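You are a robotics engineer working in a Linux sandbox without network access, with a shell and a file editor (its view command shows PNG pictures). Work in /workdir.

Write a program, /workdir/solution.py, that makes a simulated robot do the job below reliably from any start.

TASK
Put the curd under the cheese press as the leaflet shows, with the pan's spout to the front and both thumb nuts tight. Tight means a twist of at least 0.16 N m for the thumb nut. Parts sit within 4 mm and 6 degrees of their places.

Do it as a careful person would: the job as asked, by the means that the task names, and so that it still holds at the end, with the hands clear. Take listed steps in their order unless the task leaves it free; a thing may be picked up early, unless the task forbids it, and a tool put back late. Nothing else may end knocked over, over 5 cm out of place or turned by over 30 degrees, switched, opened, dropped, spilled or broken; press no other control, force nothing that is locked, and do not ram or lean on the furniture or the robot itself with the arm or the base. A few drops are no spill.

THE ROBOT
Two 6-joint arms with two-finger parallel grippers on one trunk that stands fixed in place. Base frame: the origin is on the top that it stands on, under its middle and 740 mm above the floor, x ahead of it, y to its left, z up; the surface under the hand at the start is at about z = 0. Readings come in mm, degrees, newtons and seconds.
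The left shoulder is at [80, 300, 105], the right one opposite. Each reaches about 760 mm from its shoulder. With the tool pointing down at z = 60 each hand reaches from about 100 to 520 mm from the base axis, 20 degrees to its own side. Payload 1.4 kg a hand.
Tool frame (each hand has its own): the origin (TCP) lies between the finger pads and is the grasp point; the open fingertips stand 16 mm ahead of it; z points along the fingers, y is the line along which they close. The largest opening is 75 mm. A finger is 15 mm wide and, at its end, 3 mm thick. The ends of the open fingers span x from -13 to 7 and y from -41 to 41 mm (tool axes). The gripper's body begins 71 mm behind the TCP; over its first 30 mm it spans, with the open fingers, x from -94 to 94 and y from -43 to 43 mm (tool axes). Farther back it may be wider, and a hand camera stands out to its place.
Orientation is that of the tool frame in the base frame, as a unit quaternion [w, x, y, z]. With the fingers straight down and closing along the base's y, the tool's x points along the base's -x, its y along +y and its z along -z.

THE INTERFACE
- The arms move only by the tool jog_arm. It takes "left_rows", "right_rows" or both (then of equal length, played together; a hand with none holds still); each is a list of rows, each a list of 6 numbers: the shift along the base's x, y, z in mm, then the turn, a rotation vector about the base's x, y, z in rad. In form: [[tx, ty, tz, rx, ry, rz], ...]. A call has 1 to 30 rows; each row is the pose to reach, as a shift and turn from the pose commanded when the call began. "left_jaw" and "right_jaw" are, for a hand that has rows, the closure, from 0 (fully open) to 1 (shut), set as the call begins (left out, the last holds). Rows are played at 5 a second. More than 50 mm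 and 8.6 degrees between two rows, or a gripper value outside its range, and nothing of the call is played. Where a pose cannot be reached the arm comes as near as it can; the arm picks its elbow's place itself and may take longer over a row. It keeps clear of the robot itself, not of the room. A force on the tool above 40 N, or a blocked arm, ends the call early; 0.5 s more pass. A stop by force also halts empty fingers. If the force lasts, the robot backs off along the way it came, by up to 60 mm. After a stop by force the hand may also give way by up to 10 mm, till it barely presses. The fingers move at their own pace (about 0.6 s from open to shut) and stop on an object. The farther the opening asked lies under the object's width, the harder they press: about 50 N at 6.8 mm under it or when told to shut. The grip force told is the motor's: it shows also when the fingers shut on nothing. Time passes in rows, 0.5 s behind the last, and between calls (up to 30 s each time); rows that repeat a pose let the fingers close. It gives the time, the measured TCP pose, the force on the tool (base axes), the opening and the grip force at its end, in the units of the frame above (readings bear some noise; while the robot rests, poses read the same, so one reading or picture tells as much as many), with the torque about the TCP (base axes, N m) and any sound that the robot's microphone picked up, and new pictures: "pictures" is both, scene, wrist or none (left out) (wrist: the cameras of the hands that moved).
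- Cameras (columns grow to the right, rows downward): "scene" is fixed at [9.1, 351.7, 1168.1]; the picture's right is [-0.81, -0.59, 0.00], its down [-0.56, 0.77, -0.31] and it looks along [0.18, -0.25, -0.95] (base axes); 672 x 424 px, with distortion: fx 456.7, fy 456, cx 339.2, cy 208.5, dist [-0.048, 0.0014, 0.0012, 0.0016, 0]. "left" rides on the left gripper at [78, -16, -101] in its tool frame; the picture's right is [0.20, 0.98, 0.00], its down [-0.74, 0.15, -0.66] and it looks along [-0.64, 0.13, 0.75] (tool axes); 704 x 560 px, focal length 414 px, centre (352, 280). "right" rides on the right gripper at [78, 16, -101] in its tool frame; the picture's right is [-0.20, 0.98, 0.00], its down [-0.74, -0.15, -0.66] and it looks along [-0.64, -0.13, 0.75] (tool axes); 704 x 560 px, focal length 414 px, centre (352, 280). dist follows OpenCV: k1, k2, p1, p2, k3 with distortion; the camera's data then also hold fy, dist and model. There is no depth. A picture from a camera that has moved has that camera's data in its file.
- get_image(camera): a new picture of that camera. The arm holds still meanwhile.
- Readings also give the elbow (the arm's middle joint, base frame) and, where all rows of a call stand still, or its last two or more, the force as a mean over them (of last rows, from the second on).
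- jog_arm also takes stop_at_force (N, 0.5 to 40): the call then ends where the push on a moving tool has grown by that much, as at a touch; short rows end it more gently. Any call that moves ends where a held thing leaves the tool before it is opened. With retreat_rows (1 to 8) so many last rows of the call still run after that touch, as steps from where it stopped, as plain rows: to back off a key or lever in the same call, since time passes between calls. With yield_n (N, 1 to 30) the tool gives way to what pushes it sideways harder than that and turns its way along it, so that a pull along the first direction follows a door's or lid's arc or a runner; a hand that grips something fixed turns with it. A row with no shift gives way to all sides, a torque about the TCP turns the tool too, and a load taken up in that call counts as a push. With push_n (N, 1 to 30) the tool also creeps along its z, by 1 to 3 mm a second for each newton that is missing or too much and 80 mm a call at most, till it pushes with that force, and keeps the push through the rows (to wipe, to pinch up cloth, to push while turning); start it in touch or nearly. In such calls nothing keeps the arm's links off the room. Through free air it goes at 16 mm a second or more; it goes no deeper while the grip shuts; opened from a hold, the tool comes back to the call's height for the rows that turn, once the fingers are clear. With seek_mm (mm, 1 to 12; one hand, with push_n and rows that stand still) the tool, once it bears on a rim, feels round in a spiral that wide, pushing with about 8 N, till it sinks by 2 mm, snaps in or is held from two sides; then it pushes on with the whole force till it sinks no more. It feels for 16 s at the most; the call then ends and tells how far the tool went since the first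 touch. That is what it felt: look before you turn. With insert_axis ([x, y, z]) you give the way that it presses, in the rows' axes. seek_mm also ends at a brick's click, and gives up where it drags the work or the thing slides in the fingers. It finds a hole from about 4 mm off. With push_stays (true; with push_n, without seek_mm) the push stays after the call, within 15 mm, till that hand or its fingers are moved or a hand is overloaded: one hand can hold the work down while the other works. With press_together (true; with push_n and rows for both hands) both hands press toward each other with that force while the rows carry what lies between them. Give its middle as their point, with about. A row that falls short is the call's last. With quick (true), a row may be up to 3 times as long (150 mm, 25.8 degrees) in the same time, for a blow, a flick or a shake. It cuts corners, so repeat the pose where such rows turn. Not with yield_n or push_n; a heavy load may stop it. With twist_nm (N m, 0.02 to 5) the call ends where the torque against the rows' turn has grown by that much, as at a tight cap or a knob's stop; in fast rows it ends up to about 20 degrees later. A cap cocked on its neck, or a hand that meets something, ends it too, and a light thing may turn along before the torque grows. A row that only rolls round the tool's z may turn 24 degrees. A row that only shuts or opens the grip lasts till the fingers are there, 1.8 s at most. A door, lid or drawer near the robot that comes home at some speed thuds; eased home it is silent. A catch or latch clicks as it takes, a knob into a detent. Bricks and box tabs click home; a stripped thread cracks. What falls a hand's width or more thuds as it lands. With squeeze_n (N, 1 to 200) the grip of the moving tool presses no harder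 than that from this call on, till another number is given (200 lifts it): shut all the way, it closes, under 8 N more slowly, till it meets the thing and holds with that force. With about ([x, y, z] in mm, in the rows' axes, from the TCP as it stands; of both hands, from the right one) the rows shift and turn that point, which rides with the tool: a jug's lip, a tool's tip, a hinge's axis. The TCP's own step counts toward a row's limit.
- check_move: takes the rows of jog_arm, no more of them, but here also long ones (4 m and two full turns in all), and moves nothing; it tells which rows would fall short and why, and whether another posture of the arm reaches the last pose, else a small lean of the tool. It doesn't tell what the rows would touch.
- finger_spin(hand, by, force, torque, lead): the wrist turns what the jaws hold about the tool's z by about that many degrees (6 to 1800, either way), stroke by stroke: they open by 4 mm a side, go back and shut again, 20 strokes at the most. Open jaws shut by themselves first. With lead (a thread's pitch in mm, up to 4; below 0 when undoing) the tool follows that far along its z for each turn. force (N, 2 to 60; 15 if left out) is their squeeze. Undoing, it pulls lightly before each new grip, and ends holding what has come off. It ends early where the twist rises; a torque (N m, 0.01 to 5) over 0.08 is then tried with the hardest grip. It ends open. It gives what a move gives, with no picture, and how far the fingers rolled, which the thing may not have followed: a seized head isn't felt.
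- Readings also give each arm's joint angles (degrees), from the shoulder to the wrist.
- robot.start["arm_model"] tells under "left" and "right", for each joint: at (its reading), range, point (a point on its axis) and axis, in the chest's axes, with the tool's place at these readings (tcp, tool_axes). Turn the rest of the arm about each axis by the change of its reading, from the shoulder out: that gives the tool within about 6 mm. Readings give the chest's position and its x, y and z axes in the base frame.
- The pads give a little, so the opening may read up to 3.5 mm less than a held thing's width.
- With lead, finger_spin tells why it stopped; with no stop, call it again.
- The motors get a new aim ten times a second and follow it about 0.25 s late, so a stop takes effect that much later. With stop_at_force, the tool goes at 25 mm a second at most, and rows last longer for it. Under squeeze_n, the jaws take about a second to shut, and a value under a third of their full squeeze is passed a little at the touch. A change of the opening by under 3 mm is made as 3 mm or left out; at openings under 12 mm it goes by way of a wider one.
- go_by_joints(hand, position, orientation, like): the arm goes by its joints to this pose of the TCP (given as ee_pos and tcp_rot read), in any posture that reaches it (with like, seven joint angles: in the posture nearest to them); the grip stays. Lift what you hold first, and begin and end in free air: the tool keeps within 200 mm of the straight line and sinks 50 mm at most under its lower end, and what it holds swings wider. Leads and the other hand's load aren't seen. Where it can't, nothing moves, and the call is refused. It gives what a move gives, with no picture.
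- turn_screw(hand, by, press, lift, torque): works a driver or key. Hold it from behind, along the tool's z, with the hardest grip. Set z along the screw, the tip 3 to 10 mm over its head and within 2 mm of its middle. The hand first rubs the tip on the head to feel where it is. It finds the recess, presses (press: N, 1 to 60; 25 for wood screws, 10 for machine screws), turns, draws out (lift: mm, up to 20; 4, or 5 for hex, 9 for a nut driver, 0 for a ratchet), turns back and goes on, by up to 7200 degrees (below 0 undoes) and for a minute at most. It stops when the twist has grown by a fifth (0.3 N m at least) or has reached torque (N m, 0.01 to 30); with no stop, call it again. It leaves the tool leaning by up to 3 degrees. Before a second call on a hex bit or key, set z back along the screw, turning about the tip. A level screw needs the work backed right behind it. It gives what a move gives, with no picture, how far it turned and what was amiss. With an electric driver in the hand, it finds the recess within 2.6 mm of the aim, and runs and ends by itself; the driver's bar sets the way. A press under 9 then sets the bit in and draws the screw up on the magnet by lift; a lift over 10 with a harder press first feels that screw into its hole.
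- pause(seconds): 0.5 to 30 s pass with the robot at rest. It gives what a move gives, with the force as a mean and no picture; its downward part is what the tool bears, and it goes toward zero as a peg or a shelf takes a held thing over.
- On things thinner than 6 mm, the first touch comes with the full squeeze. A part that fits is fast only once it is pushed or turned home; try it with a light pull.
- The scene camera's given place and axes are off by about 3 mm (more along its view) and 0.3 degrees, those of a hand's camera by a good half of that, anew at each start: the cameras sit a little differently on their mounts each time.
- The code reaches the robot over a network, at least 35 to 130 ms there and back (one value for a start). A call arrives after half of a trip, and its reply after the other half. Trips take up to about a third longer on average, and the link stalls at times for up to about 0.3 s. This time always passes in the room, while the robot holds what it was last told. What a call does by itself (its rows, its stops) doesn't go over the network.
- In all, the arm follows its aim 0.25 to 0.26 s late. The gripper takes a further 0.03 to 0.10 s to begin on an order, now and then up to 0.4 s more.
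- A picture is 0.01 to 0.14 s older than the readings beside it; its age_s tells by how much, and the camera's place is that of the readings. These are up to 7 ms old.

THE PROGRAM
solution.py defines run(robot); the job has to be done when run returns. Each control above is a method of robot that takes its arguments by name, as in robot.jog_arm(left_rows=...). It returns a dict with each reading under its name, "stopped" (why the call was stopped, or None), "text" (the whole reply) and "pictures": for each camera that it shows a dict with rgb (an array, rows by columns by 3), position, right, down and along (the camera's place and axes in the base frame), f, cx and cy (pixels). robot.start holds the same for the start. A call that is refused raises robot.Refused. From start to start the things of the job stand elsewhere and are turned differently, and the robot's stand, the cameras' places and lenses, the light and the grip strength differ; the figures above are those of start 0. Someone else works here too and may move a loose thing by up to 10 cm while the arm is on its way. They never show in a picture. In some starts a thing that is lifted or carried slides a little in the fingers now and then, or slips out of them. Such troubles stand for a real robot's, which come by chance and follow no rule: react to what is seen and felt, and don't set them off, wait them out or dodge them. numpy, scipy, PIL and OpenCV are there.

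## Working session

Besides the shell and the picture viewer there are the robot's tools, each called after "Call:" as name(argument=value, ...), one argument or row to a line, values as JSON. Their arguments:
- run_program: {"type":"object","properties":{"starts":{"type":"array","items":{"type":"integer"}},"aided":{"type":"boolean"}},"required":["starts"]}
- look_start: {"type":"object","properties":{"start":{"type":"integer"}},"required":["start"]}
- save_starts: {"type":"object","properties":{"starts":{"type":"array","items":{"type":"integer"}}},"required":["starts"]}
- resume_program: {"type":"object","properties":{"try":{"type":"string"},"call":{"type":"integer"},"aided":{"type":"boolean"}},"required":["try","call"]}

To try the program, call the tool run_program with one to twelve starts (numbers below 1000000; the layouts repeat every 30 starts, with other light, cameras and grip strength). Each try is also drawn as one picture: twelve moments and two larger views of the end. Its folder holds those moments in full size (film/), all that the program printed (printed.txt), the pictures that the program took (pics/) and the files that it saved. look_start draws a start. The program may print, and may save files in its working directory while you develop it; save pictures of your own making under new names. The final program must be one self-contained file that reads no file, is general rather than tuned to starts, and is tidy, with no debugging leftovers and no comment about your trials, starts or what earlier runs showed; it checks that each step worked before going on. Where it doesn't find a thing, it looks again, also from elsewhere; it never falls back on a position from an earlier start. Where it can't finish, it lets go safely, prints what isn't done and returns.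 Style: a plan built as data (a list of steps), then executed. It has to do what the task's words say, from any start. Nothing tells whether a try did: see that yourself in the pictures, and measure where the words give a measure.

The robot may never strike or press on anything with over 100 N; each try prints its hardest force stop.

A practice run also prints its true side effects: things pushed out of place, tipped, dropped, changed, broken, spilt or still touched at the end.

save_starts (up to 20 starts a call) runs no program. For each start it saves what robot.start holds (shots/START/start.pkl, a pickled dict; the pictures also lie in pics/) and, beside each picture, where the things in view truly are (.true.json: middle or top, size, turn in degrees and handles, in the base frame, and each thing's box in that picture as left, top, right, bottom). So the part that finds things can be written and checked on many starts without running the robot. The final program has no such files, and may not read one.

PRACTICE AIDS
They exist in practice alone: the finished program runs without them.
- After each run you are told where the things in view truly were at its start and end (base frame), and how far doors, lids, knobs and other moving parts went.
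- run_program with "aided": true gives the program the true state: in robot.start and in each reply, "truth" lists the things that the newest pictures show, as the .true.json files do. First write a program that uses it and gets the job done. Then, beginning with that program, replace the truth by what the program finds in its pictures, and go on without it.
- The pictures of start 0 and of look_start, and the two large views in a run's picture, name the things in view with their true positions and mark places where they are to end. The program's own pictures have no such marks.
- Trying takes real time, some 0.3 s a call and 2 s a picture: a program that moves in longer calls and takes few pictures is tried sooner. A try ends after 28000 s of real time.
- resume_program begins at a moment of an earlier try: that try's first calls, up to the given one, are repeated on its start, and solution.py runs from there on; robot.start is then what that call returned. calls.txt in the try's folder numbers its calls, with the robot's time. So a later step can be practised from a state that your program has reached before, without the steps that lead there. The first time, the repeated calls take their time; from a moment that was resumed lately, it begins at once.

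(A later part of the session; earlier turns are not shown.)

```bash
cd /workdir/dev; cat src/e_find.py src/f_cell.py
```

```text
# ---------------------------------------------------------------- finding the things

MAP_STEP = 2.0
MAP_POINTS = np.dstack(np.meshgrid(np.arange(-20, 720, MAP_STEP), np.arange(-670, 670, MAP_STEP), indexing="ij"))
Mark = namedtuple("Mark", "height half colour tolerance yaws")
# How things look from above: the height and half size of their main outline, their colour
# against the table's (brightness, red over blue, green) and the turns to try, in degrees.
MARKS = {
    "press": Mark(DECK, (72, 125), (0.4, 0.7, 0.07), (0.45, 0.25, 0.1), range(-88, 92, 4)),
    "leaflet": Mark(0, (14, 210), (0.65, 0.12, 0), (0.3, 0.15, 0.07), range(-45, 48, 3)),
    "mould": Mark(MOULD_RIM, (44,), (0.5, 0.25, 0.05), (0.3, 0.2, 0.1), (0,)),
    "bar": Mark(BAR_HEIGHT, (15, 115), (-0.1, 0.8, -0.03), (0.35, 0.25, 0.08), range(-90, 90, 3)),
    "follower": Mark(12, (41,), (0.3, 0.65, 0.06), (0.4, 0.22, 0.08), (0,)),
    "pan": Mark(20, (57, 63), (0.2, 0.04, 0), (0.6, 0.14, 0.06), range(-90, 90, 4)),
    "nut": Mark(NUT_HEIGHT, (15,), (-0.1, 1.15, 0.3), (0.5, 0.45, 0.16), (0,)),
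    "spring": Mark(SPRING_HEIGHT / 2, (10,), (0, 0.03, 0), (2, 0.14, 0.07), (0,)),
}


def open_ground(view, things):
    """The pixels that show neither the robot nor any of these things."""
    mask = view.free.astype(np.uint8)
    back = inv(view.camera)
    around = np.array([(np.cos(a), np.sin(a), z) for a in np.arange(0, 6.2, 0.52) for z in (-0.4, 0.4)])
    clouds = [moved(back, ball[None, :3]) + ball[3] * around for ball in view.blockers]
    clouds += [moved(back @ thing.world, solid.fill(30)) for thing in things for solid in thing.solids]
    for cloud in clouds:
        cloud = cloud[cloud[:, 2] > 20]
        if len(cloud):
            cv2.fillConvexPoly(mask, cv2.convexHull(view.pixels(cloud).astype(np.int32)), 0)
    return cv2.erode(mask, np.ones((7, 7), np.uint8))


def top_view(views, things, mark):
    """Maps of the level plane at the mark's height: cover, colour match and edges, over all views."""
    points = np.dstack([MAP_POINTS, np.full(MAP_POINTS.shape[:2], mark.height)])
    total = np.zeros(points.shape[:2] + (5,), np.float32)
    for view in views:
        local = moved(inv(view.camera), points).astype(np.float32)
        pixels = view.pixels(local).astype(np.float32)
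        seen = cv2.remap(open_ground(view, things), pixels, None, cv2.INTER_NEAREST) * (local[..., 2] > 20)
        middle = seen * (abs(MAP_POINTS - [330, 0]) < [280, 560]).all(2) > 0
        if middle.sum() < 300:
            continue
        colours = cv2.remap(np.log(cv2.GaussianBlur(view.rgb, (0, 0), 0.8) + np.float32(12)) @ CHANNELS.T,
                            pixels, None, cv2.INTER_LINEAR)
        colours -= np.median(colours[middle], axis=0)
        hue = np.exp(-(((colours - np.float32(mark.colour)) / np.float32(mark.tolerance)) ** 2).sum(2) / 2)
        gx, gy = (cv2.Sobel(colours, cv2.CV_32F, *d) / 8 for d in ((0, 1), (1, 0)))
        xx, yy, xy = ((a * b).sum(2) for a, b in ((gx, gx), (gy, gy), (gx, gy)))
        edge = (np.sqrt(xx + yy) / 0.08 - 0.2).clip(0, 1)
        gain = edge / (xx + yy + 1e-9)
        distance = norm(local, axis=2)
        sharpness = (400 / distance).clip(0, 1) ** 2 * (abs(view.camera[2, 3] - mark.height) / distance) ** 3
        weight = cv2.erode(seen, np.ones((3, 3), np.uint8)) * sharpness
        total += np.dstack([np.ones_like(hue), hue, edge, (xx - yy) * gain, 2 * xy * gain]) * weight[..., None]
    total /= total[..., :1] + 0.003
    return cv2.split(cv2.GaussianBlur(total, (0, 0), 0.8))


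def candidates(views, things, kind, count=3):
    """The best places for a thing of this kind on the table: (score, pose), the best first."""
    mark = MARKS[kind]
    cover, hue, edge, edge_cos, edge_sin = top_view(views, things, mark)
    size = int((norm(mark.half) + 30) / MAP_STEP)
    grid = np.dstack(np.mgrid[-size:size + 1, -size:size + 1]) * MAP_STEP

    def mean(image, kernel, signs=1.0):
        return cv2.filter2D(image, -1, np.float32(kernel * signs / kernel.sum()), borderType=cv2.BORDER_CONSTANT)

    best, best_yaw = np.full(hue.shape, -1.0), np.zeros(hue.shape)
    for yaw in np.array(mark.yaws) * DEG:
        local = grid @ turn(2, yaw)[:2, :2]
        if len(mark.half) == 1:
            outside, normal = norm(local, axis=2) - mark.half[0], np.arctan2(grid[..., 1], grid[..., 0])
        else:
            beyond = abs(local) - mark.half
            outside, normal = beyond.max(2), yaw + beyond.argmax(2) * np.pi / 2
        rim, face, ring = np.exp(-(outside / 2) ** 2), outside < -1, (outside > 6) & (outside < 22)
        if kind == "leaflet":
            rim, ring = rim * (local[..., 0] < 0), ring & (local[..., 0] < 0)
        if kind == "spring":
            score = mean(edge * hue, face) - 1.5 * mean(edge + 0.4 * (1 - hue), ring)
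        else:
            lines = mean(edge_cos, rim, np.cos(2 * normal)) + mean(edge_sin, rim, np.sin(2 * normal))
            colour = mean(hue, face) - (0 if kind == "pan" else 0.5 * mean(hue, ring))
            score = np.sqrt(colour.clip(0) * (lines + (-0.1 if kind == "pan" else 0.15)).clip(0))
        best_yaw[score > best] = yaw
        best = np.maximum(best, score)
    found = []
    for _ in range(count):
        at = np.unravel_index(best.argmax(), best.shape)
        pose = upright([*MAP_POINTS[at], 0, best_yaw[at]])
        if kind == "leaflet":
            pose = pose @ shift(82)
        found.append((best[at], pose))
        best[norm(MAP_POINTS - MAP_POINTS[at], axis=2) < 1.5 * max(mark.half) + 10] = -1
    return found


# ---------------------------------------------------------------- calibration

ARM_NOISE = spread(0.45, 0.1)
TCP_DOUBT = 4.0


class Calibration:
    """The press's place and both arms' errors, from the hand cameras' sightings of the press."""

    def __init__(self, arms, press):
        self.arms, self.press, self.sightings = arms, press, {arm: [] for arm in arms}
        self.start = np.r_[state_of(press.pose), ERROR_MEAN, ERROR_MEAN]
        self.spread = np.r_[12, 12, 1, 2.5 * DEG, ERROR_SPREAD, ERROR_SPREAD]
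        self.x, self.covariance = np.zeros(len(self.start)), None
        self.update()

    def unpack(self, x):
        values = self.start + x * self.spread
        return upright(values[:4]), dict(zip(self.arms, np.split(values[4:], 2)))

    def misses(self, x, arm, joints, cameras):
        """From the modelled tool to the one that each camera pose, in the press's frame, implies."""
        press, errors = self.unpack(x)
        return untwist(inv(arm.model(joints, errors[arm])) @ press @ cameras @ inv(arm.lens(errors[arm])))

    def doubt(self, arm, q):
        """Covariance of the tool's pose against the press, at these joint angles."""
        camera = inv(self.press.pose) @ arm.model(q, arm.error) @ arm.lens(arm.error)
        probes = self.x + 1e-4 * np.vstack([0 * self.x, np.eye(len(self.x))])
        misses = np.array([self.misses(x, arm, q, camera) for x in probes])
        slopes = (misses[1:] - misses[0]).T / 1e-4
        return slopes @ self.covariance @ slopes.T + ARM_NOISE

    def sight(self, view, things=()):
        """Measure the press in a picture and learn from it. Returns whether it was seen well."""
        arm, press = view.arm, self.press
        arm.fix = np.eye(4)
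        doubt = self.doubt(arm, view.q)
        arm.fix = inv(search([view], [press], arm.tool_at(view.q), doubt, things))
        shares, covariances = fit([view], {arm: (9 * doubt, np.eye(4))}, [press], things)
        camera, arm.fix = inv(press.pose) @ view.camera, np.eye(4)
        if shares[press] < 0.62:
            return False
        self.sightings[arm].append((view.q, camera, inv(np.linalg.cholesky(covariances[arm] + ARM_NOISE))))
        self.update()
        return True

    def update(self):
        groups = {arm: [np.array(column) for column in zip(*rows)] for arm, rows in self.sightings.items() if rows}

        def residuals(x, trust):
            errors = self.unpack(x)[1]
            terms = [x] + [(arm.model(WORKING_POSTURE, errors[arm]) - arm.chain(WORKING_POSTURE)[4])[:3, 3]
                           / TCP_DOUBT for arm in self.arms]
            for arm, (joints, cameras, whiten) in groups.items():
                rows = np.einsum("nij,nj->ni", whiten, self.misses(x, arm, joints, cameras))
                terms.append((rows / (1 + (rows ** 2).sum(1, keepdims=True) / trust) ** 0.35).ravel())
            return np.concatenate(terms)

        for trust in (1e4, 20):
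            result = least_squares(residuals, self.x, args=(trust,), ftol=1e-2, max_nfev=12)
            self.x = result.x
        self.covariance = inv(result.jac.T @ result.jac)
        self.press.pose, errors = self.unpack(self.x)
        for arm in self.arms:
            arm.error = errors[arm]


# ---------------------------------------------------------------- moving and looking

ROW_MM, ROW_TURN, MAX_ROWS = 40.0, 7.5 * DEG, 30
TRAVEL_GAP, MAX_TRIM = 20.0, np.repeat([12, 2 * DEG], 3)
BOUNDS = np.array([760, 740])
REST = np.array([-35, -20, 85, 84, 55, 100]) * DEG


def joint_line(a, b, step=15.0):
    return np.linspace(a, b, int(joint_distance(a, b) / step) + 2)


def eased(poses, pace):
    """Rows of poses along a path, starting and ending gently, cut into calls."""
    steps = step_between(poses[:-1], poses[1:])
    cost = np.maximum(norm(steps[:, :3], axis=1) / ROW_MM, norm(steps[:, 3:], axis=1) / ROW_TURN) / pace
    along = np.r_[0, np.cumsum(cost + 1e-6)]
    bounds = np.linspace(0, along[-1], int(along[-1] / (MAX_ROWS - 7)) + 2)
    for first, last in zip(bounds, bounds[1:]):
        speeds = np.r_[0.4, np.ones(int(last - first)), 0.6, 0.25, 0.08] if last - first > 0.3 else np.ones(1)
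        marks = np.interp(first + (last - first) * np.cumsum(speeds) / speeds.sum(), along, np.arange(len(along)))
        index = np.minimum(marks.astype(int), len(steps) - 1)
        rows = [stepped(poses[i], steps[i] * (mark - i)) for i, mark in zip(index, marks)]
        yield np.array(rows + rows[-1:])


class Cell:
    """The robot and the things around it: safe moves and pictures."""

    def __init__(self, robot):
        self.robot, self.first_pictures = robot, robot.start["pictures"]
        self.arms = [Arm(hand) for hand in SIDES]
        self.things = []
        for arm in self.arms:
            arm.read(robot.start)
            arm.aim = arm.reading

    def other(self, arm):
        return self.arms[arm is self.arms[0]]

    def call(self, control, **arguments):
        try:
            reply = getattr(self.robot, control)(**arguments)
        except self.robot.Refused as refusal:
            raise Trouble(f"a move was refused: {refusal}") from refusal
        for arm in self.arms:
            arm.read(reply)
        return reply

    def play(self, arm, poses, jaw=None, **options):
        """Play rows of read poses. Returns why the call was stopped, or None."""
        if jaw is not None:
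            options[arm.hand + "_jaw"] = float(np.clip(1 - jaw / MAX_OPENING, 0, 1))
            arm.spread_to = jaw or arm.spread_to
        options[arm.hand + "_rows"] = step_between(arm.aim, poses).round(5).tolist()
        reply = self.call("jog_arm", **options)
        arm.aim = arm.reading if reply["stopped"] else poses[-1]
        if arm.load and arm.opening < arm.held_at / 2:
            lost = arm.drop()
            print("   LOST", state_of(lost.pose), reply["text"].split("\n")[0], self.robot.n)  #dbg
            lost.pose = AWAY
            raise Trouble(f"the {lost.kind} has slipped out of the fingers")
        return reply["stopped"]

    def aims(self, arm, joints):
        if np.any(arm.room(joints) < -2 * DEG):
            raise Trouble(f"the way is out of the {arm.hand} arm's reach")
        return arm.command(joints)

    def follow(self, arm, aims, pace, **options):
        for rows in eased(np.concatenate([arm.aim[None], aims]), pace):
            stopped = self.play(arm, rows, **options)
            if stopped:
                raise Trouble(f"the {arm.hand} arm was stopped: {stopped}")

    def glide(self, arm, pose, pace=0.5, **options):
        """Move the aim straight to where it should bring the tool to a true pose."""
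        self.follow(arm, self.aims(arm, arm.joints_for(pose))[None], pace, **options)

    def settle(self, arm, pose, within=0.7, tries=5):
        """Bring the tool itself to a true pose in free air, trimming the aim against joint friction."""
        self.glide(arm, pose)
        for _ in range(tries):
            miss = step_between(arm.tool, pose)
            if norm(miss * [1, 1, 0.5, 40, 40, 60]) < within:
                break
            arm.trim = (arm.trim + 0.7 * miss).clip(-MAX_TRIM, MAX_TRIM)
            self.glide(arm, pose)

    def jaw(self, arm, opening, **options):
        self.play(arm, np.array([arm.aim] * 4), jaw=opening, **options)

    def look(self, arm=None):
        """A new picture from a hand's camera, or else from the scene camera."""
        name = arm.hand if arm else "scene"
        picture = self.robot.get_image(camera=name)["pictures"][name]
        return View(picture, arm, self.blockers(arm))

    def blockers(self, arm):
        covers = [a.cover() for a in self.arms if a is not arm]
        return np.vstack(covers + [FIXTURE_BALLS] + (arm.balls(arm.q, arm.opening)[3:] if arm else []))

    def clearance(self, arm, joints, opening=None, skip=(), tips=0):
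        """For each row of joint angles, the least gap between the arm, with its load, and the rest.

        With `tips`, the load is left out and the finger tips count as that much farther away.
        """
        hand, wrist, fore, upper = arm.balls(joints, arm.opening if opening is None else opening)
        hand[:, :TIP_BALLS, 3] -= tips
        if arm.load and not tips:
            points = moved(arm.tool_at(joints) @ arm.load.pose, arm.load.body)
            hand = np.concatenate([hand, np.pad(points, ((0, 0), (0, 0), (0, 1)))], 1)
        outer = np.concatenate([hand, wrist, fore], 1)
        every = np.concatenate([outer, upper], 1)
        gaps = [(every[..., 2] - every[..., 3]).min(1), (BOUNDS - abs(every[..., :2])).min((1, 2)),
                ball_gap(outer, FIXTURE_BALLS), ball_gap(hand, upper) + 6, ball_gap(every, self.other(arm).cover()) - 10]
        gaps += [(thing.distance(outer[..., :3]) - outer[..., 3]).min(1)
                 for thing in self.things if thing is not arm.load and thing not in skip]
        return np.min(gaps, axis=0)

    def route(self, arm, goal, lean):
        """Corners of a path of joint angles that keeps clear and tips the load by no more than `lean`."""
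        ends = np.array([arm.q, goal])
        end_gaps = self.clearance(arm, ends) - 3

        def lack(joints, gap):
            need = (end_gaps + 0.1 * joint_distance(joints[:, None], ends)).min(1).clip(None, gap)
            lacking = need - self.clearance(arm, joints)
            if arm.load:
                leans = np.arccos((arm.tool_at(joints) @ arm.load.pose)[:, 2, 2].clip(-1, 1))
                lacking = np.maximum(lacking, 100 * (leans - lean))
            return lacking

        if lack(joint_line(*ends), TRAVEL_GAP).max() <= 0:
            return ends
        for scatter, gap in ((0.7, TRAVEL_GAP), (1.3, TRAVEL_GAP), (0.7, 14), (1.3, 14), (2.0, 10), (0.8, 8)):
            nodes = self.waypoints(arm, ends, scatter)
            nodes = np.vstack([ends, nodes[lack(nodes, gap) <= 0]])
            lengths = joint_distance(nodes[:, None], nodes) + 1e-6
            costs = lengths + 30 + lengths ** 2 / 2000
            for _ in range(100):
                totals, before = dijkstra(costs, indices=1, return_predecessors=True)
                if np.isinf(totals[0]):
                    break
                path = [0]
                while path[-1] != 1:
                    path.append(before[path[-1]])
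                lines = [joint_line(nodes[a], nodes[b]) for a, b in zip(path, path[1:])]
                lacks = np.split(lack(np.vstack(lines), gap), np.cumsum([len(line) for line in lines]))
                if np.concatenate(lacks).max() <= 0:
                    return nodes[path]
                for line, lacking in zip(lines, lacks):
                    if lacking.max() > 0:
                        away = joint_distance(nodes, line[lacking.argmax()]) ** 2
                        along = ((away[:, None] - away + lengths ** 2) / (2 * lengths)).clip(0, lengths)
                        passing = away[:, None] - along * (away[:, None] - away + lengths ** 2) / lengths + along ** 2
                        costs[passing < (5 + 1.5 * lacking.max()) ** 2] = np.inf
        raise Trouble(f"no clear way for the {arm.hand} arm")

    @staticmethod
    def waypoints(arm, ends, scatter, count=200):
        """Postures straight away from both ends, and others about the way between them, mostly higher."""
        tools = arm.tool_at(ends)[:, None]
        exits = [shift(x, 0, z) @ tools for x in (-150, -100, -50, 0, 70, 140) for z in (0, 30, 70, 120) if x or z]
        exits = arm.joints_for(np.concatenate(exits + [tools @ shift(z=-np.array([40, 90]))], 1)).reshape(-1, 6)
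        joints = ends[0] + (ends[1] - ends[0]) * RNG.uniform(-0.3, 1.3, (6 * count, 1)).clip(0, 1)
        noise = RNG.normal(size=joints.shape) * scatter * RNG.uniform(0.2, 1, (len(joints), 1))
        if arm.load:
            poses = arm.tool_at(joints) @ arm.load.pose
            places = poses[:, :3, 3] + noise[:, :3] * [80, 80, 60] + [0, 0, 50]
            poses = upright(np.c_[places, np.arctan2(poses[:, 1, 0], poses[:, 0, 0]) + noise[:, 3] * 0.5])
            joints = arm.joints_for(poses @ inv(arm.load.pose))
        else:
            joints = joints + (noise * [20, 15, 15, 20, 15, 25] + [0, -12, 0, 0, 0, 0]) * DEG
        joints = np.vstack([exits, joints])
        joints[:, 3] = joints[:, 3].clip(None, JOINT_RANGE[3, 1] - 3 * DEG)
        return joints[arm.room(joints) > 2 * DEG][:len(exits) + count]

    def travel(self, arm, goal, jaw=None, lean=20 * DEG):
        """Go through free air to these joint angles, the slower the less room there is."""
        corners = self.route(arm, goal, lean)
        arm.fix, arm.trim = np.eye(4), np.zeros(6)
        if not arm.load:
            arm.aim = arm.reading
        for a, b in zip(corners, corners[1:]):
            line = joint_line(a, b)
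            pace = np.clip(self.clearance(arm, line).min() / 40, 0.3, 0.7 if arm.load else 1.0)
            self.follow(arm, self.aims(arm, line[1:]), pace, jaw=jaw)

    def park(self, arm):
        if joint_distance(arm.q, REST) > 40:
            self.travel(arm, REST)
```

```bash
cd /workdir/dev; cat src/g_watch.py src/h_work.py
```

```text
# ---------------------------------------------------------------- knowing where things are

RAISED = np.array([0, -10, 75, 75, 90, 0]) * DEG
OVERHEAD = np.array([(swing, -20, 85, 84, 55, 100) for swing in (-105, -77, -49, -20, 8, 37)]) * DEG
SLANTED = np.array([(48, -20, 86, 85, 90, 0), (80, -25, 95, 84, 125, -90)]) * DEG
ELSEWHERE = np.array([-14, 25, -15, -10, 0, 0]) * DEG
LOOSE_KINDS = ("mould", "bar", "follower", "pan", "nut", "nut", "spring", "spring")
GOOD_SCORE = 0.4
ON_TABLE = spread((5, 5, 0.7), (0.3, 0.3, 2.5))
VIEW_DOUBT, MOUNTED_DOUBT = spread(0.8, 0.1), spread((0.6, 0.6, 0.3), 0.25)


class Watcher(Cell):
    """Finds and measures the things."""

    def __init__(self, robot):
        super().__init__(robot)
        self.press = self.calibration = None

    def sweep(self, postures):
        views = []
        for arm in self.arms:
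            self.park(self.other(arm))
            for posture in postures:
                self.travel(arm, posture, jaw=None if arm.load else 0)
                views.append(self.look(arm))
            self.park(arm)
        return views + [self.look()]

    def survey(self):
        """Look the table over from above, calibrate the arms on the press and find every part."""
        for arm in self.arms:
            self.travel(arm, RAISED, jaw=0)
        views = self.sweep(np.vstack([OVERHEAD, SLANTED]))
        score, pose = candidates(views, [], "press")[0]
        if score < 0.3:
            raise Trouble("the press was not found")
        self.press = Thing("press", pose)
        self.calibration = Calibration(self.arms, self.press)
        slab = moved(pose, self.press.solids[0].fill(20))
        shown = {view: view.sees(slab, []).mean() for view in views if view.arm}
        for view in sorted(shown, key=shown.get, reverse=True):
            if shown[view] > 0.4:
                self.calibration.sight(view)
        if min(map(len, self.calibration.sightings.values())) < 2:
            raise Trouble("the press was not seen well enough")
        self.things = [self.press] + [Thing(kind, AWAY) for kind in ("leaflet",) + LOOSE_KINDS]
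        self.locate(self.things[1:], views)

    def rescan(self, postures=OVERHEAD):
        """Find anew whatever is not mounted."""
        if self.things:
            self.locate([t for t in self.things[2:] if not t.place and t.world[2, 3] < 10], self.sweep(postures))

    def locate(self, things, views):
        """Find these things on the table; those that do not show are AWAY."""
        for thing in things:
            thing.pose = AWAY
        for thing in things:
            for score, pose in candidates(views, [t for t in self.things if t.pose is not AWAY], thing.kind):
                fits = []
                for thing.pose in pose @ turn(2, np.arange(4 if thing.kind == "pan" else 1) * np.pi / 2):
                    shares, _ = fit([v for v in views if v.arm], {thing: (ON_TABLE, thing.pose)}, [], self.things)
                    fits.append((shares[thing], thing.pose))
                share, thing.pose = max(fits, key=lambda pair: pair[0])
                if len(fits) > 1: print("      turns", np.array([f[0] for f in fits]))  #dbg
                print("   found", thing.kind, round(float(score), 2), round(share, 2), state_of(thing.pose))  #dbg
                if score > GOOD_SCORE:
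                    break
                thing.pose = AWAY

    def loose(self, kind):
        """The parts of a kind that wait to be mounted."""
        for postures in (None, np.vstack([SLANTED, OVERHEAD + ELSEWHERE])):
            if postures is not None:
                self.rescan(postures)
            parts = [t for t in self.things if t.kind == kind and not t.place and t.pose is not AWAY]
            if parts:
                return parts
        raise Trouble(f"the {kind} was not found")

    def measure(self, views, thing, doubt):
        """Refine a thing's pose within a covariance. Returns the share of its outline that was found."""
        expected = thing.pose
        thing.pose = expected @ search(views, [thing], thing.world, doubt, self.things)
        return fit(views, {thing: (doubt, expected)}, [], self.things)[0][thing]

    def measure_at_press(self, views, thing, doubt):
        """The same, with the hands' poses measured against the press and what is mounted on it."""
        fixed = [self.press] + [t for t in self.things if t.place and t is not thing]
        loose = {}
        for view in views:
            view.arm.fix = np.eye(4)
            loose[view.arm] = 3 * self.calibration.doubt(view.arm, view.q) + VIEW_DOUBT, np.eye(4)
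            outlined = [t for t in fixed if t.kind != "spring"]
            view.arm.fix = inv(search([view], outlined, view.arm.tool_at(view.q), loose[view.arm][0], self.things))
        fit(views, loose, fixed, self.things, (4, 3))
        loose.update({t: (MOUNTED_DOUBT, t.pose) for t in fixed[1:]})
        loose[thing] = doubt, thing.pose
        thing.pose = thing.pose @ search(views, [thing], thing.world, doubt, self.things)
        return fit(views, loose, [self.press], self.things, (4, 3, 2))[0]

    def viewpoint(self, arm, thing, points, keep_out=None, across=None, distance=(150, 340)):
        """Joint angles from which the arm's camera sees these points of a thing well."""
        count, centre = 30000, points.mean(0)
        azimuth, roll = RNG.uniform(-np.pi, np.pi, (2, count))
        dip, away = RNG.uniform(12, 70, count) * DEG, RNG.uniform(*distance, count)
        cameras = (shift(*centre) @ turn(2, azimuth) @ turn(1, np.pi / 2 + dip) @ shift(z=-away)
                   @ turn(2, roll) @ turn(0, RNG.uniform(-22, -6, count) * DEG)
                   @ turn(1, RNG.uniform(-18, 18, count) * DEG))
        joints = arm.joints_for(cameras @ inv(arm.lens(arm.error)))
        merit = -away / 400 - joint_distance(joints, arm.q) / 6000 - abs(dip - 35 * DEG) / 3
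        if across is not None:
            merit += 0.7 * norm(np.cross(unit(centre - cameras[:, :3, 3]), across)[:, 2:], axis=1)
        reached = np.flatnonzero(arm.room(joints) > 4 * DEG)
        order = []
        for batch in np.array_split(reached[np.argsort(-merit[reached])], len(reached) // 150 + 1):
            if len(batch) and len(order) < 60:
                clear = self.clearance(arm, joints[batch]) > TRAVEL_GAP + 5
                if keep_out is not None:
                    clear &= ball_gap(np.concatenate(arm.balls(joints[batch], 0), 1), keep_out) > TRAVEL_GAP + 10
                order += list(batch[clear])
        order = order[:80]
        if not order:
            return None
        picture, blockers = self.first_pictures[arm.hand], self.blockers(arm)
        rest = [t for t in self.things if t is not thing]
        shown = [View(picture, arm, blockers, joints[k]).sees(points, rest).mean() for k in order]
        return joints[order[np.argmax(merit[order] + 2 * np.array(shown))]]


# ---------------------------------------------------------------- picking up and setting down

Grip = namedtuple("Grip", "width opening squeeze weight share top places")
# `share` is how much of the outline a picture has to confirm; above `top` the pads lose their hold.
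# Places are (x, y, z, yaw in degrees) in the part's frame; the fingers close across the yaw.
GRIPS = {
    "pan": Grip(3, 14, 200, 2.7, 0.5, 21,
                [(x, s * 62.5, 14, yaw) for s in SIGNS for x in (-22, 0, 22) for yaw in (0, 180)]
                + [(x, y, 14, yaw) for x, y in ((56.5, -22), (56.5, 0), (56.5, 22), (-56.5, -36), (-56.5, 36))
                   for yaw in (90, -90)]),
    "mould": Grip(3, 22, 200, 4.8, 0.6, MOULD_RIM, [(0, s * 43.5, MOULD_RIM - 9, 0) for s in SIGNS]),
    "follower": Grip(42, 62, 200, 1.2, 0.6, BOSS_TOP, [(0, 0, BOSS_TOP - 10, 0)]),
    "bar": Grip(30, 50, 200, 1.0, 0.65, BAR_HEIGHT,
                [(0, -s * y, 11, s * 90) for s in SIGNS for y in (0, 18, 36, 50)]),
    "spring": Grip(18, 34, 15, 0.1, 0.4, SPRING_HEIGHT, [(0, 0, 17, 0)]),
    "nut": Grip(30, 46, 200, 0.4, 0.55, NUT_HEIGHT + 1, [(0, 0, 10, 0)]),
}
TILTS = np.array([-30, -20, -10, 0, 10, 20, 25, 30, 35, 40]) * DEG
PAD = shift(z=-10)
FAR_LOOK, NEAR_LOOK, LIFT, HOVER, BACK_OFF = 100, 35, 35, 22, 45
CLOSE_BY, IN_HAND = spread((1.5, 1.5, 0.7), (0.3, 0.3, 1)), spread(1.5, 1.5)
SLID = spread((1.5, 1.5, 7), (3.5, 3.5, 1.5))
LEAST_EASE = -0.3
Choice = namedtuple("Choice", "merit ease arm part grasp")
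NO_CHOICE = Choice(-np.inf, -5.0, None, None, None)


def symmetries(kind):
    count = 24 if kind in ROUND else 2 if kind == "bar" else 1
    return turn(2, np.arange(count) * 2 * np.pi / count)


def grasps(kind):
    """Tool poses in the part's frame."""
    places = upright(np.array(GRIPS[kind].places) * [1, 1, 1, DEG])
    return (places[:, None] @ tool_pointing(0, TILTS) @ PAD).reshape(-1, 4, 4)


class Carrier(Watcher):
    """Picks parts up, carries them and sets them down."""

    def ease(self, arm, part, poses):
        """For each list of tool poses, how comfortably the arm takes them all: 0 is barely, 1 is well."""
        poses = np.stack(poses, -3)
        joints = arm.joints_for(poses)
        ease = ((arm.room(joints).min(-1) / DEG - 2) / 12).clip(None, 1)
        fine = ease > LEAST_EASE
        if fine.any():
            gaps = self.clearance(arm, joints[fine].reshape(-1, 6), GRIPS[part.kind].opening, [part], tips=12)
            ease[fine] = np.minimum(ease[fine], (gaps.reshape(fine.sum(), -1).min(1) - 8) / 14)
        return ease

    def pick_ease(self, arm, part, tools):
        return self.ease(arm, part, [tools @ shift(z=-back) for back in (0, NEAR_LOOK, 65, FAR_LOOK)]
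                         + [shift(z=LIFT) @ tools])

    def place_ease(self, arm, part, tools, seat, entry):
        poses = [shift(z=up) @ tools for up in (0, entry / 2, entry + HOVER)] + [tools @ shift(z=-BACK_OFF)]
        if part.kind == "nut" and entry:
            poses += [seat @ shift(z=entry + 5) @ turn(2, s * 38 * DEG) @ inv(seat) @ tools for s in SIGNS]
        return self.ease(arm, part, poses)

    def choose(self, parts, seat, entry):
        """The best arm, part and grasp for taking one of these parts to a seat."""
        choices = []
        for arm in self.arms:
            for part in parts:
                held = grasps(part.kind)
                turned = symmetries(part.kind) @ held[:, None]
                options = turned if part.kind in ROUND else held[:, None]
                picking = self.pick_ease(arm, part, part.pose @ options)
                placing = np.full((len(held), 1), -5.0)
                usable = picking.max(1) > LEAST_EASE
                placing[usable, 0] = self.place_ease(arm, part, seat @ turned[usable], seat, entry).max(1)
                ease, joints = np.minimum(picking, placing), arm.joints_for(part.pose @ options)
                comfort = (0.2 * (picking + placing) - 0.8 * held[:, None, 2, 2]
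                           - 0.08 * np.nan_to_num(abs(joints[..., 5]) + 2 * abs(joints[..., 4] - np.pi / 2)))
                merit = np.where(ease > 0, ease.clip(None, 0.7) + comfort, ease - 9)
                choices += [Choice(merit[k], ease[k], arm, part, options[k]) for k in zip(*np.nonzero(ease > LEAST_EASE))]
        choices.sort(key=lambda choice: -choice.merit)
        return next((c for c in choices if self.permitted(c.arm, c.part.pose @ c.grasp)), NO_CHOICE)

    def permitted(self, arm, tool):
        """Whether the robot, which keeps clear of its own body, lets the hand go down to a pose."""
        way = arm.joints_for(tool @ shift(z=np.linspace(-FAR_LOOK, 6, 12)))
        way = way[arm.room(way) > 0]
        if any(joint_distance(way, stall).min() < radius for stall, radius in arm.stalls):
            return False
        lead_in = np.linspace(arm.q, way[0], 8)[1:-1]
        rows = step_between(arm.aim, arm.chain(np.vstack([lead_in, way]))[4])
        for before, row in zip(rows, rows[1:]):
            if norm(row[3:] - before[3:]) > np.pi:
                row[3:] -= 2 * np.pi * unit(row[3:])
        verdict = self.robot.check_move(**{arm.hand + "_rows": rows.round(5).tolist()})["text"]
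        short = [int(row) - len(lead_in) - 1 for row in re.findall(r"\d+", verdict.split("(")[0])]
        arm.stalls += [(way[row], 8) for row in short if row >= 0][:1]
        return max(short, default=-1) < 0

    def free_spots(self, part):
        """Poses on the table with room around them, the nearest to the part first."""
        spots = upright(RNG.uniform((170, -480, 0, -np.pi), (480, 480, 0, np.pi), (300, 4)))
        gaps = np.min([t.distance(moved(spots, part.body)).min(1) for t in self.things if t is not part], axis=0)
        spots = spots[gaps > min(45, np.quantile(gaps, 0.85))]
        return spots[np.argsort(norm(spots[:, :2, 3] - part.world[:2, 3], axis=1))]

    def fetch(self, kind, seat, entry):
        """Take up a part of this kind in a grasp that suits the seat, moving it first if there is none."""
        parts = self.loose(kind)
        for _ in range(6):
            choice, stop = self.choose(parts, seat, entry), None
            if choice.ease < 0.12:
                choice, stop = self.relay(parts, seat, entry, choice)
            if choice is NO_CHOICE:
                break
            if self.approach(choice):
                self.pick(choice)
                if stop is None:
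                    return choice.arm
                self.set_down(choice.arm, [stop])
            self.park(choice.arm)
        raise Trouble(f"there is no way to grip the {kind}")

    def relay(self, parts, seat, entry, direct):
        """A choice that moves a part to a spot from which it is easier to take to the seat, and that spot."""
        best, first, through = max(direct.ease + 0.1, LEAST_EASE), direct, None
        for part in parts:
            for spot in self.free_spots(part)[:60:2]:
                pose, part.pose = part.pose, spot
                onward = self.choose([part], seat, entry).ease if best < 0.25 else best
                part.pose = pose
                if onward > best:
                    choice = self.choose([part], spot, 0)
                    if min(choice.ease, onward) > best:
                        best, first, through = min(choice.ease, onward), choice, spot
        if through is not None: print("   relay", round(direct.ease, 2), round(best, 2), state_of(through))  #dbg
        return first, through

    def confirm(self, arm, part, doubt, within):
        """Measure a part with the hand's camera; it has to be about where it was thought to be."""
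        expected = part.pose
        views = [self.look(arm)]
        share = self.measure(views, part, doubt)
        debug(self, views, "confirm")  #dbg
        print("   look", round(share, 2), untwist(inv(expected) @ part.pose) / U)  #dbg
        if share < GRIPS[part.kind].share or norm((part.pose - expected)[:3, 3]) > within:
            part.pose = expected
            raise Trouble(f"the {part.kind} is not where it was")

    def approach(self, choice):
        """Bring the open hand over a part and look. Returns whether the hand may go on down."""
        _, _, arm, part, grasp = choice
        print("   pick", part.kind, arm.hand, round(choice.ease, 2), "tilt", round(np.arccos(-grasp[2, 2]) / DEG), grasp[:3, 3], state_of(part.pose))  #dbg
        self.travel(arm, arm.joints_for(part.pose @ grasp @ shift(z=-FAR_LOOK)), jaw=GRIPS[part.kind].opening)
        self.confirm(arm, part, ON_TABLE, 14)
        return self.permitted(arm, part.pose @ grasp)

    def pick(self, choice):
        """Come closer look by look, grip and lift."""
        _, _, arm, part, grasp = choice
        grip, arm.way_out = GRIPS[part.kind], arm.tool
        self.glide(arm, part.pose @ grasp @ shift(z=-NEAR_LOOK))
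        self.confirm(arm, part, CLOSE_BY, 6)
        self.settle(arm, part.pose @ grasp, 1.2, 2)
        if norm(step_between(arm.tool, part.pose @ grasp)[:3]) > 7:
            arm.stalls.append((arm.q, 40))
            raise Trouble(f"the {arm.hand} hand does not get down to the {part.kind}")
        self.confirm(arm, part, CLOSE_BY, 6)
        before = arm.tool  #dbg
        self.jaw(arm, 0, squeeze_n=grip.squeeze)
        print("   grip", arm.opening, step_between(before, part.pose @ grasp) / U, arm.force)  #dbg
        if not max(1.2, grip.width - 4.5) < arm.opening < grip.width + 2.5:
            raise Trouble(f"the grip missed the {part.kind}")
        arm.take(part, grip.weight)
        stood = part.world
        self.glide(arm, shift(z=LIFT) @ arm.tool, 0.3)
        try:
            self.check_hold(arm)
        except Trouble:
            self.steer(arm, [shift(z=-4) @ stood], 0.2)
            self.release(arm)
            raise
        arm.way_out = None

    def measure_hold(self, arm):
        """Measure how the load lies in the fingers, where it may have slid. Returns whether it was made out."""
        part, views, fits = arm.load, [self.look(arm)], []
        expected = part.pose
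        for doubt, favour in ((IN_HAND, 0.08), (SLID, 0)):
            part.pose = expected
            fits.append((self.measure(views, part, doubt) + favour, part.pose))
        share, part.pose = max(fits, key=lambda pair: pair[0])
        debug(self, views, "hold")  #dbg
        print("   hold", np.array([f[0] for f in fits]), untwist(inv(expected) @ part.pose) / U)  #dbg
        if share < GRIPS[part.kind].share:
            part.pose = expected
        return share >= GRIPS[part.kind].share

    def check_hold(self, arm):
        part, grip = arm.load, GRIPS[arm.load.kind]
        if not self.measure_hold(arm) or (inv(part.pose) @ inv(PAD))[2, 3] > grip.top:
            raise Trouble(f"the {part.kind} has slid in the fingers")

    def best_turn(self, arm, seat, entry):
        """Of the seat's like poses, the one that the arm takes its load to best, and how easily."""
        seats = seat @ symmetries(arm.load.kind)
        tools = seats @ inv(arm.load.pose)
        ease = self.place_ease(arm, arm.load, tools, seat, entry)
        best = (ease - np.nan_to_num(joint_distance(arm.joints_for(tools), WORKING_POSTURE)) / 4000).argmax()
        return seats[best], ease[best]

    def steer(self, arm, places, pace):
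        """Move the aim so that the load, if nothing held it, would pass these places."""
        self.follow(arm, self.aims(arm, arm.joints_for(np.array(places) @ inv(arm.load.pose))), pace)

    def set_down(self, arm, spots):
        """Stand the load on the table, at the first of these spots that the arm reaches well."""
        spot, ease = max((self.best_turn(arm, spot, 0) for spot in spots), key=lambda pair: min(pair[1], 0.2))
        if ease < LEAST_EASE:
            raise Trouble(f"there is no room to set the {arm.load.kind} down")
        part = arm.load
        self.travel(arm, arm.joints_for(spot @ shift(z=HOVER + 8) @ inv(part.pose)))
        self.measure_hold(arm)
        self.settle(arm, spot @ shift(z=8) @ inv(part.pose), 2, 2)
        self.steer(arm, [spot @ shift(z=-5)], 0.15)
        self.release(arm)
        part.pose = upright(state_of(part.pose) * [1, 1, 0, 1])

    def release(self, arm, way_out=None):
        """Let the load's weight off the arm, open the fingers and draw them back."""
        arm.bearing = -1.0
        self.glide(arm, arm.tool)
        arm.drop()
        arm.way_out = arm.tool @ shift(z=-BACK_OFF) if way_out is None else way_out
        self.back_out(arm)

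    def back_out(self, arm):
        """Leave the work by the way noted, with open fingers unless they carry something."""
        way_out, arm.way_out = arm.way_out, None
        if not arm.load:
            self.jaw(arm, arm.spread_to, squeeze_n=200)
        joints = arm.joints_for(way_out).clip(*JOINT_RANGE.T)
        self.follow(arm, self.aims(arm, joints)[None], 0.25 if arm.load else 0.5)

    def free_hands(self):
        """From whatever state: back out, stand any load on the table and go to rest."""
        for arm in sorted(self.arms, key=lambda arm: bool(arm.load or arm.way_out is not None)):
            if arm.way_out is not None:
                self.back_out(arm)
            if arm.load:
                self.set_down(arm, self.free_spots(arm.load)[:25])
            self.park(arm)

    def stand_down(self):
        """Free the hands as well as may be."""
        for _ in range(3):
            try:
                return self.free_hands()
            except Trouble as trouble:
                print(f"Trouble while freeing the hands: {trouble}.")
```

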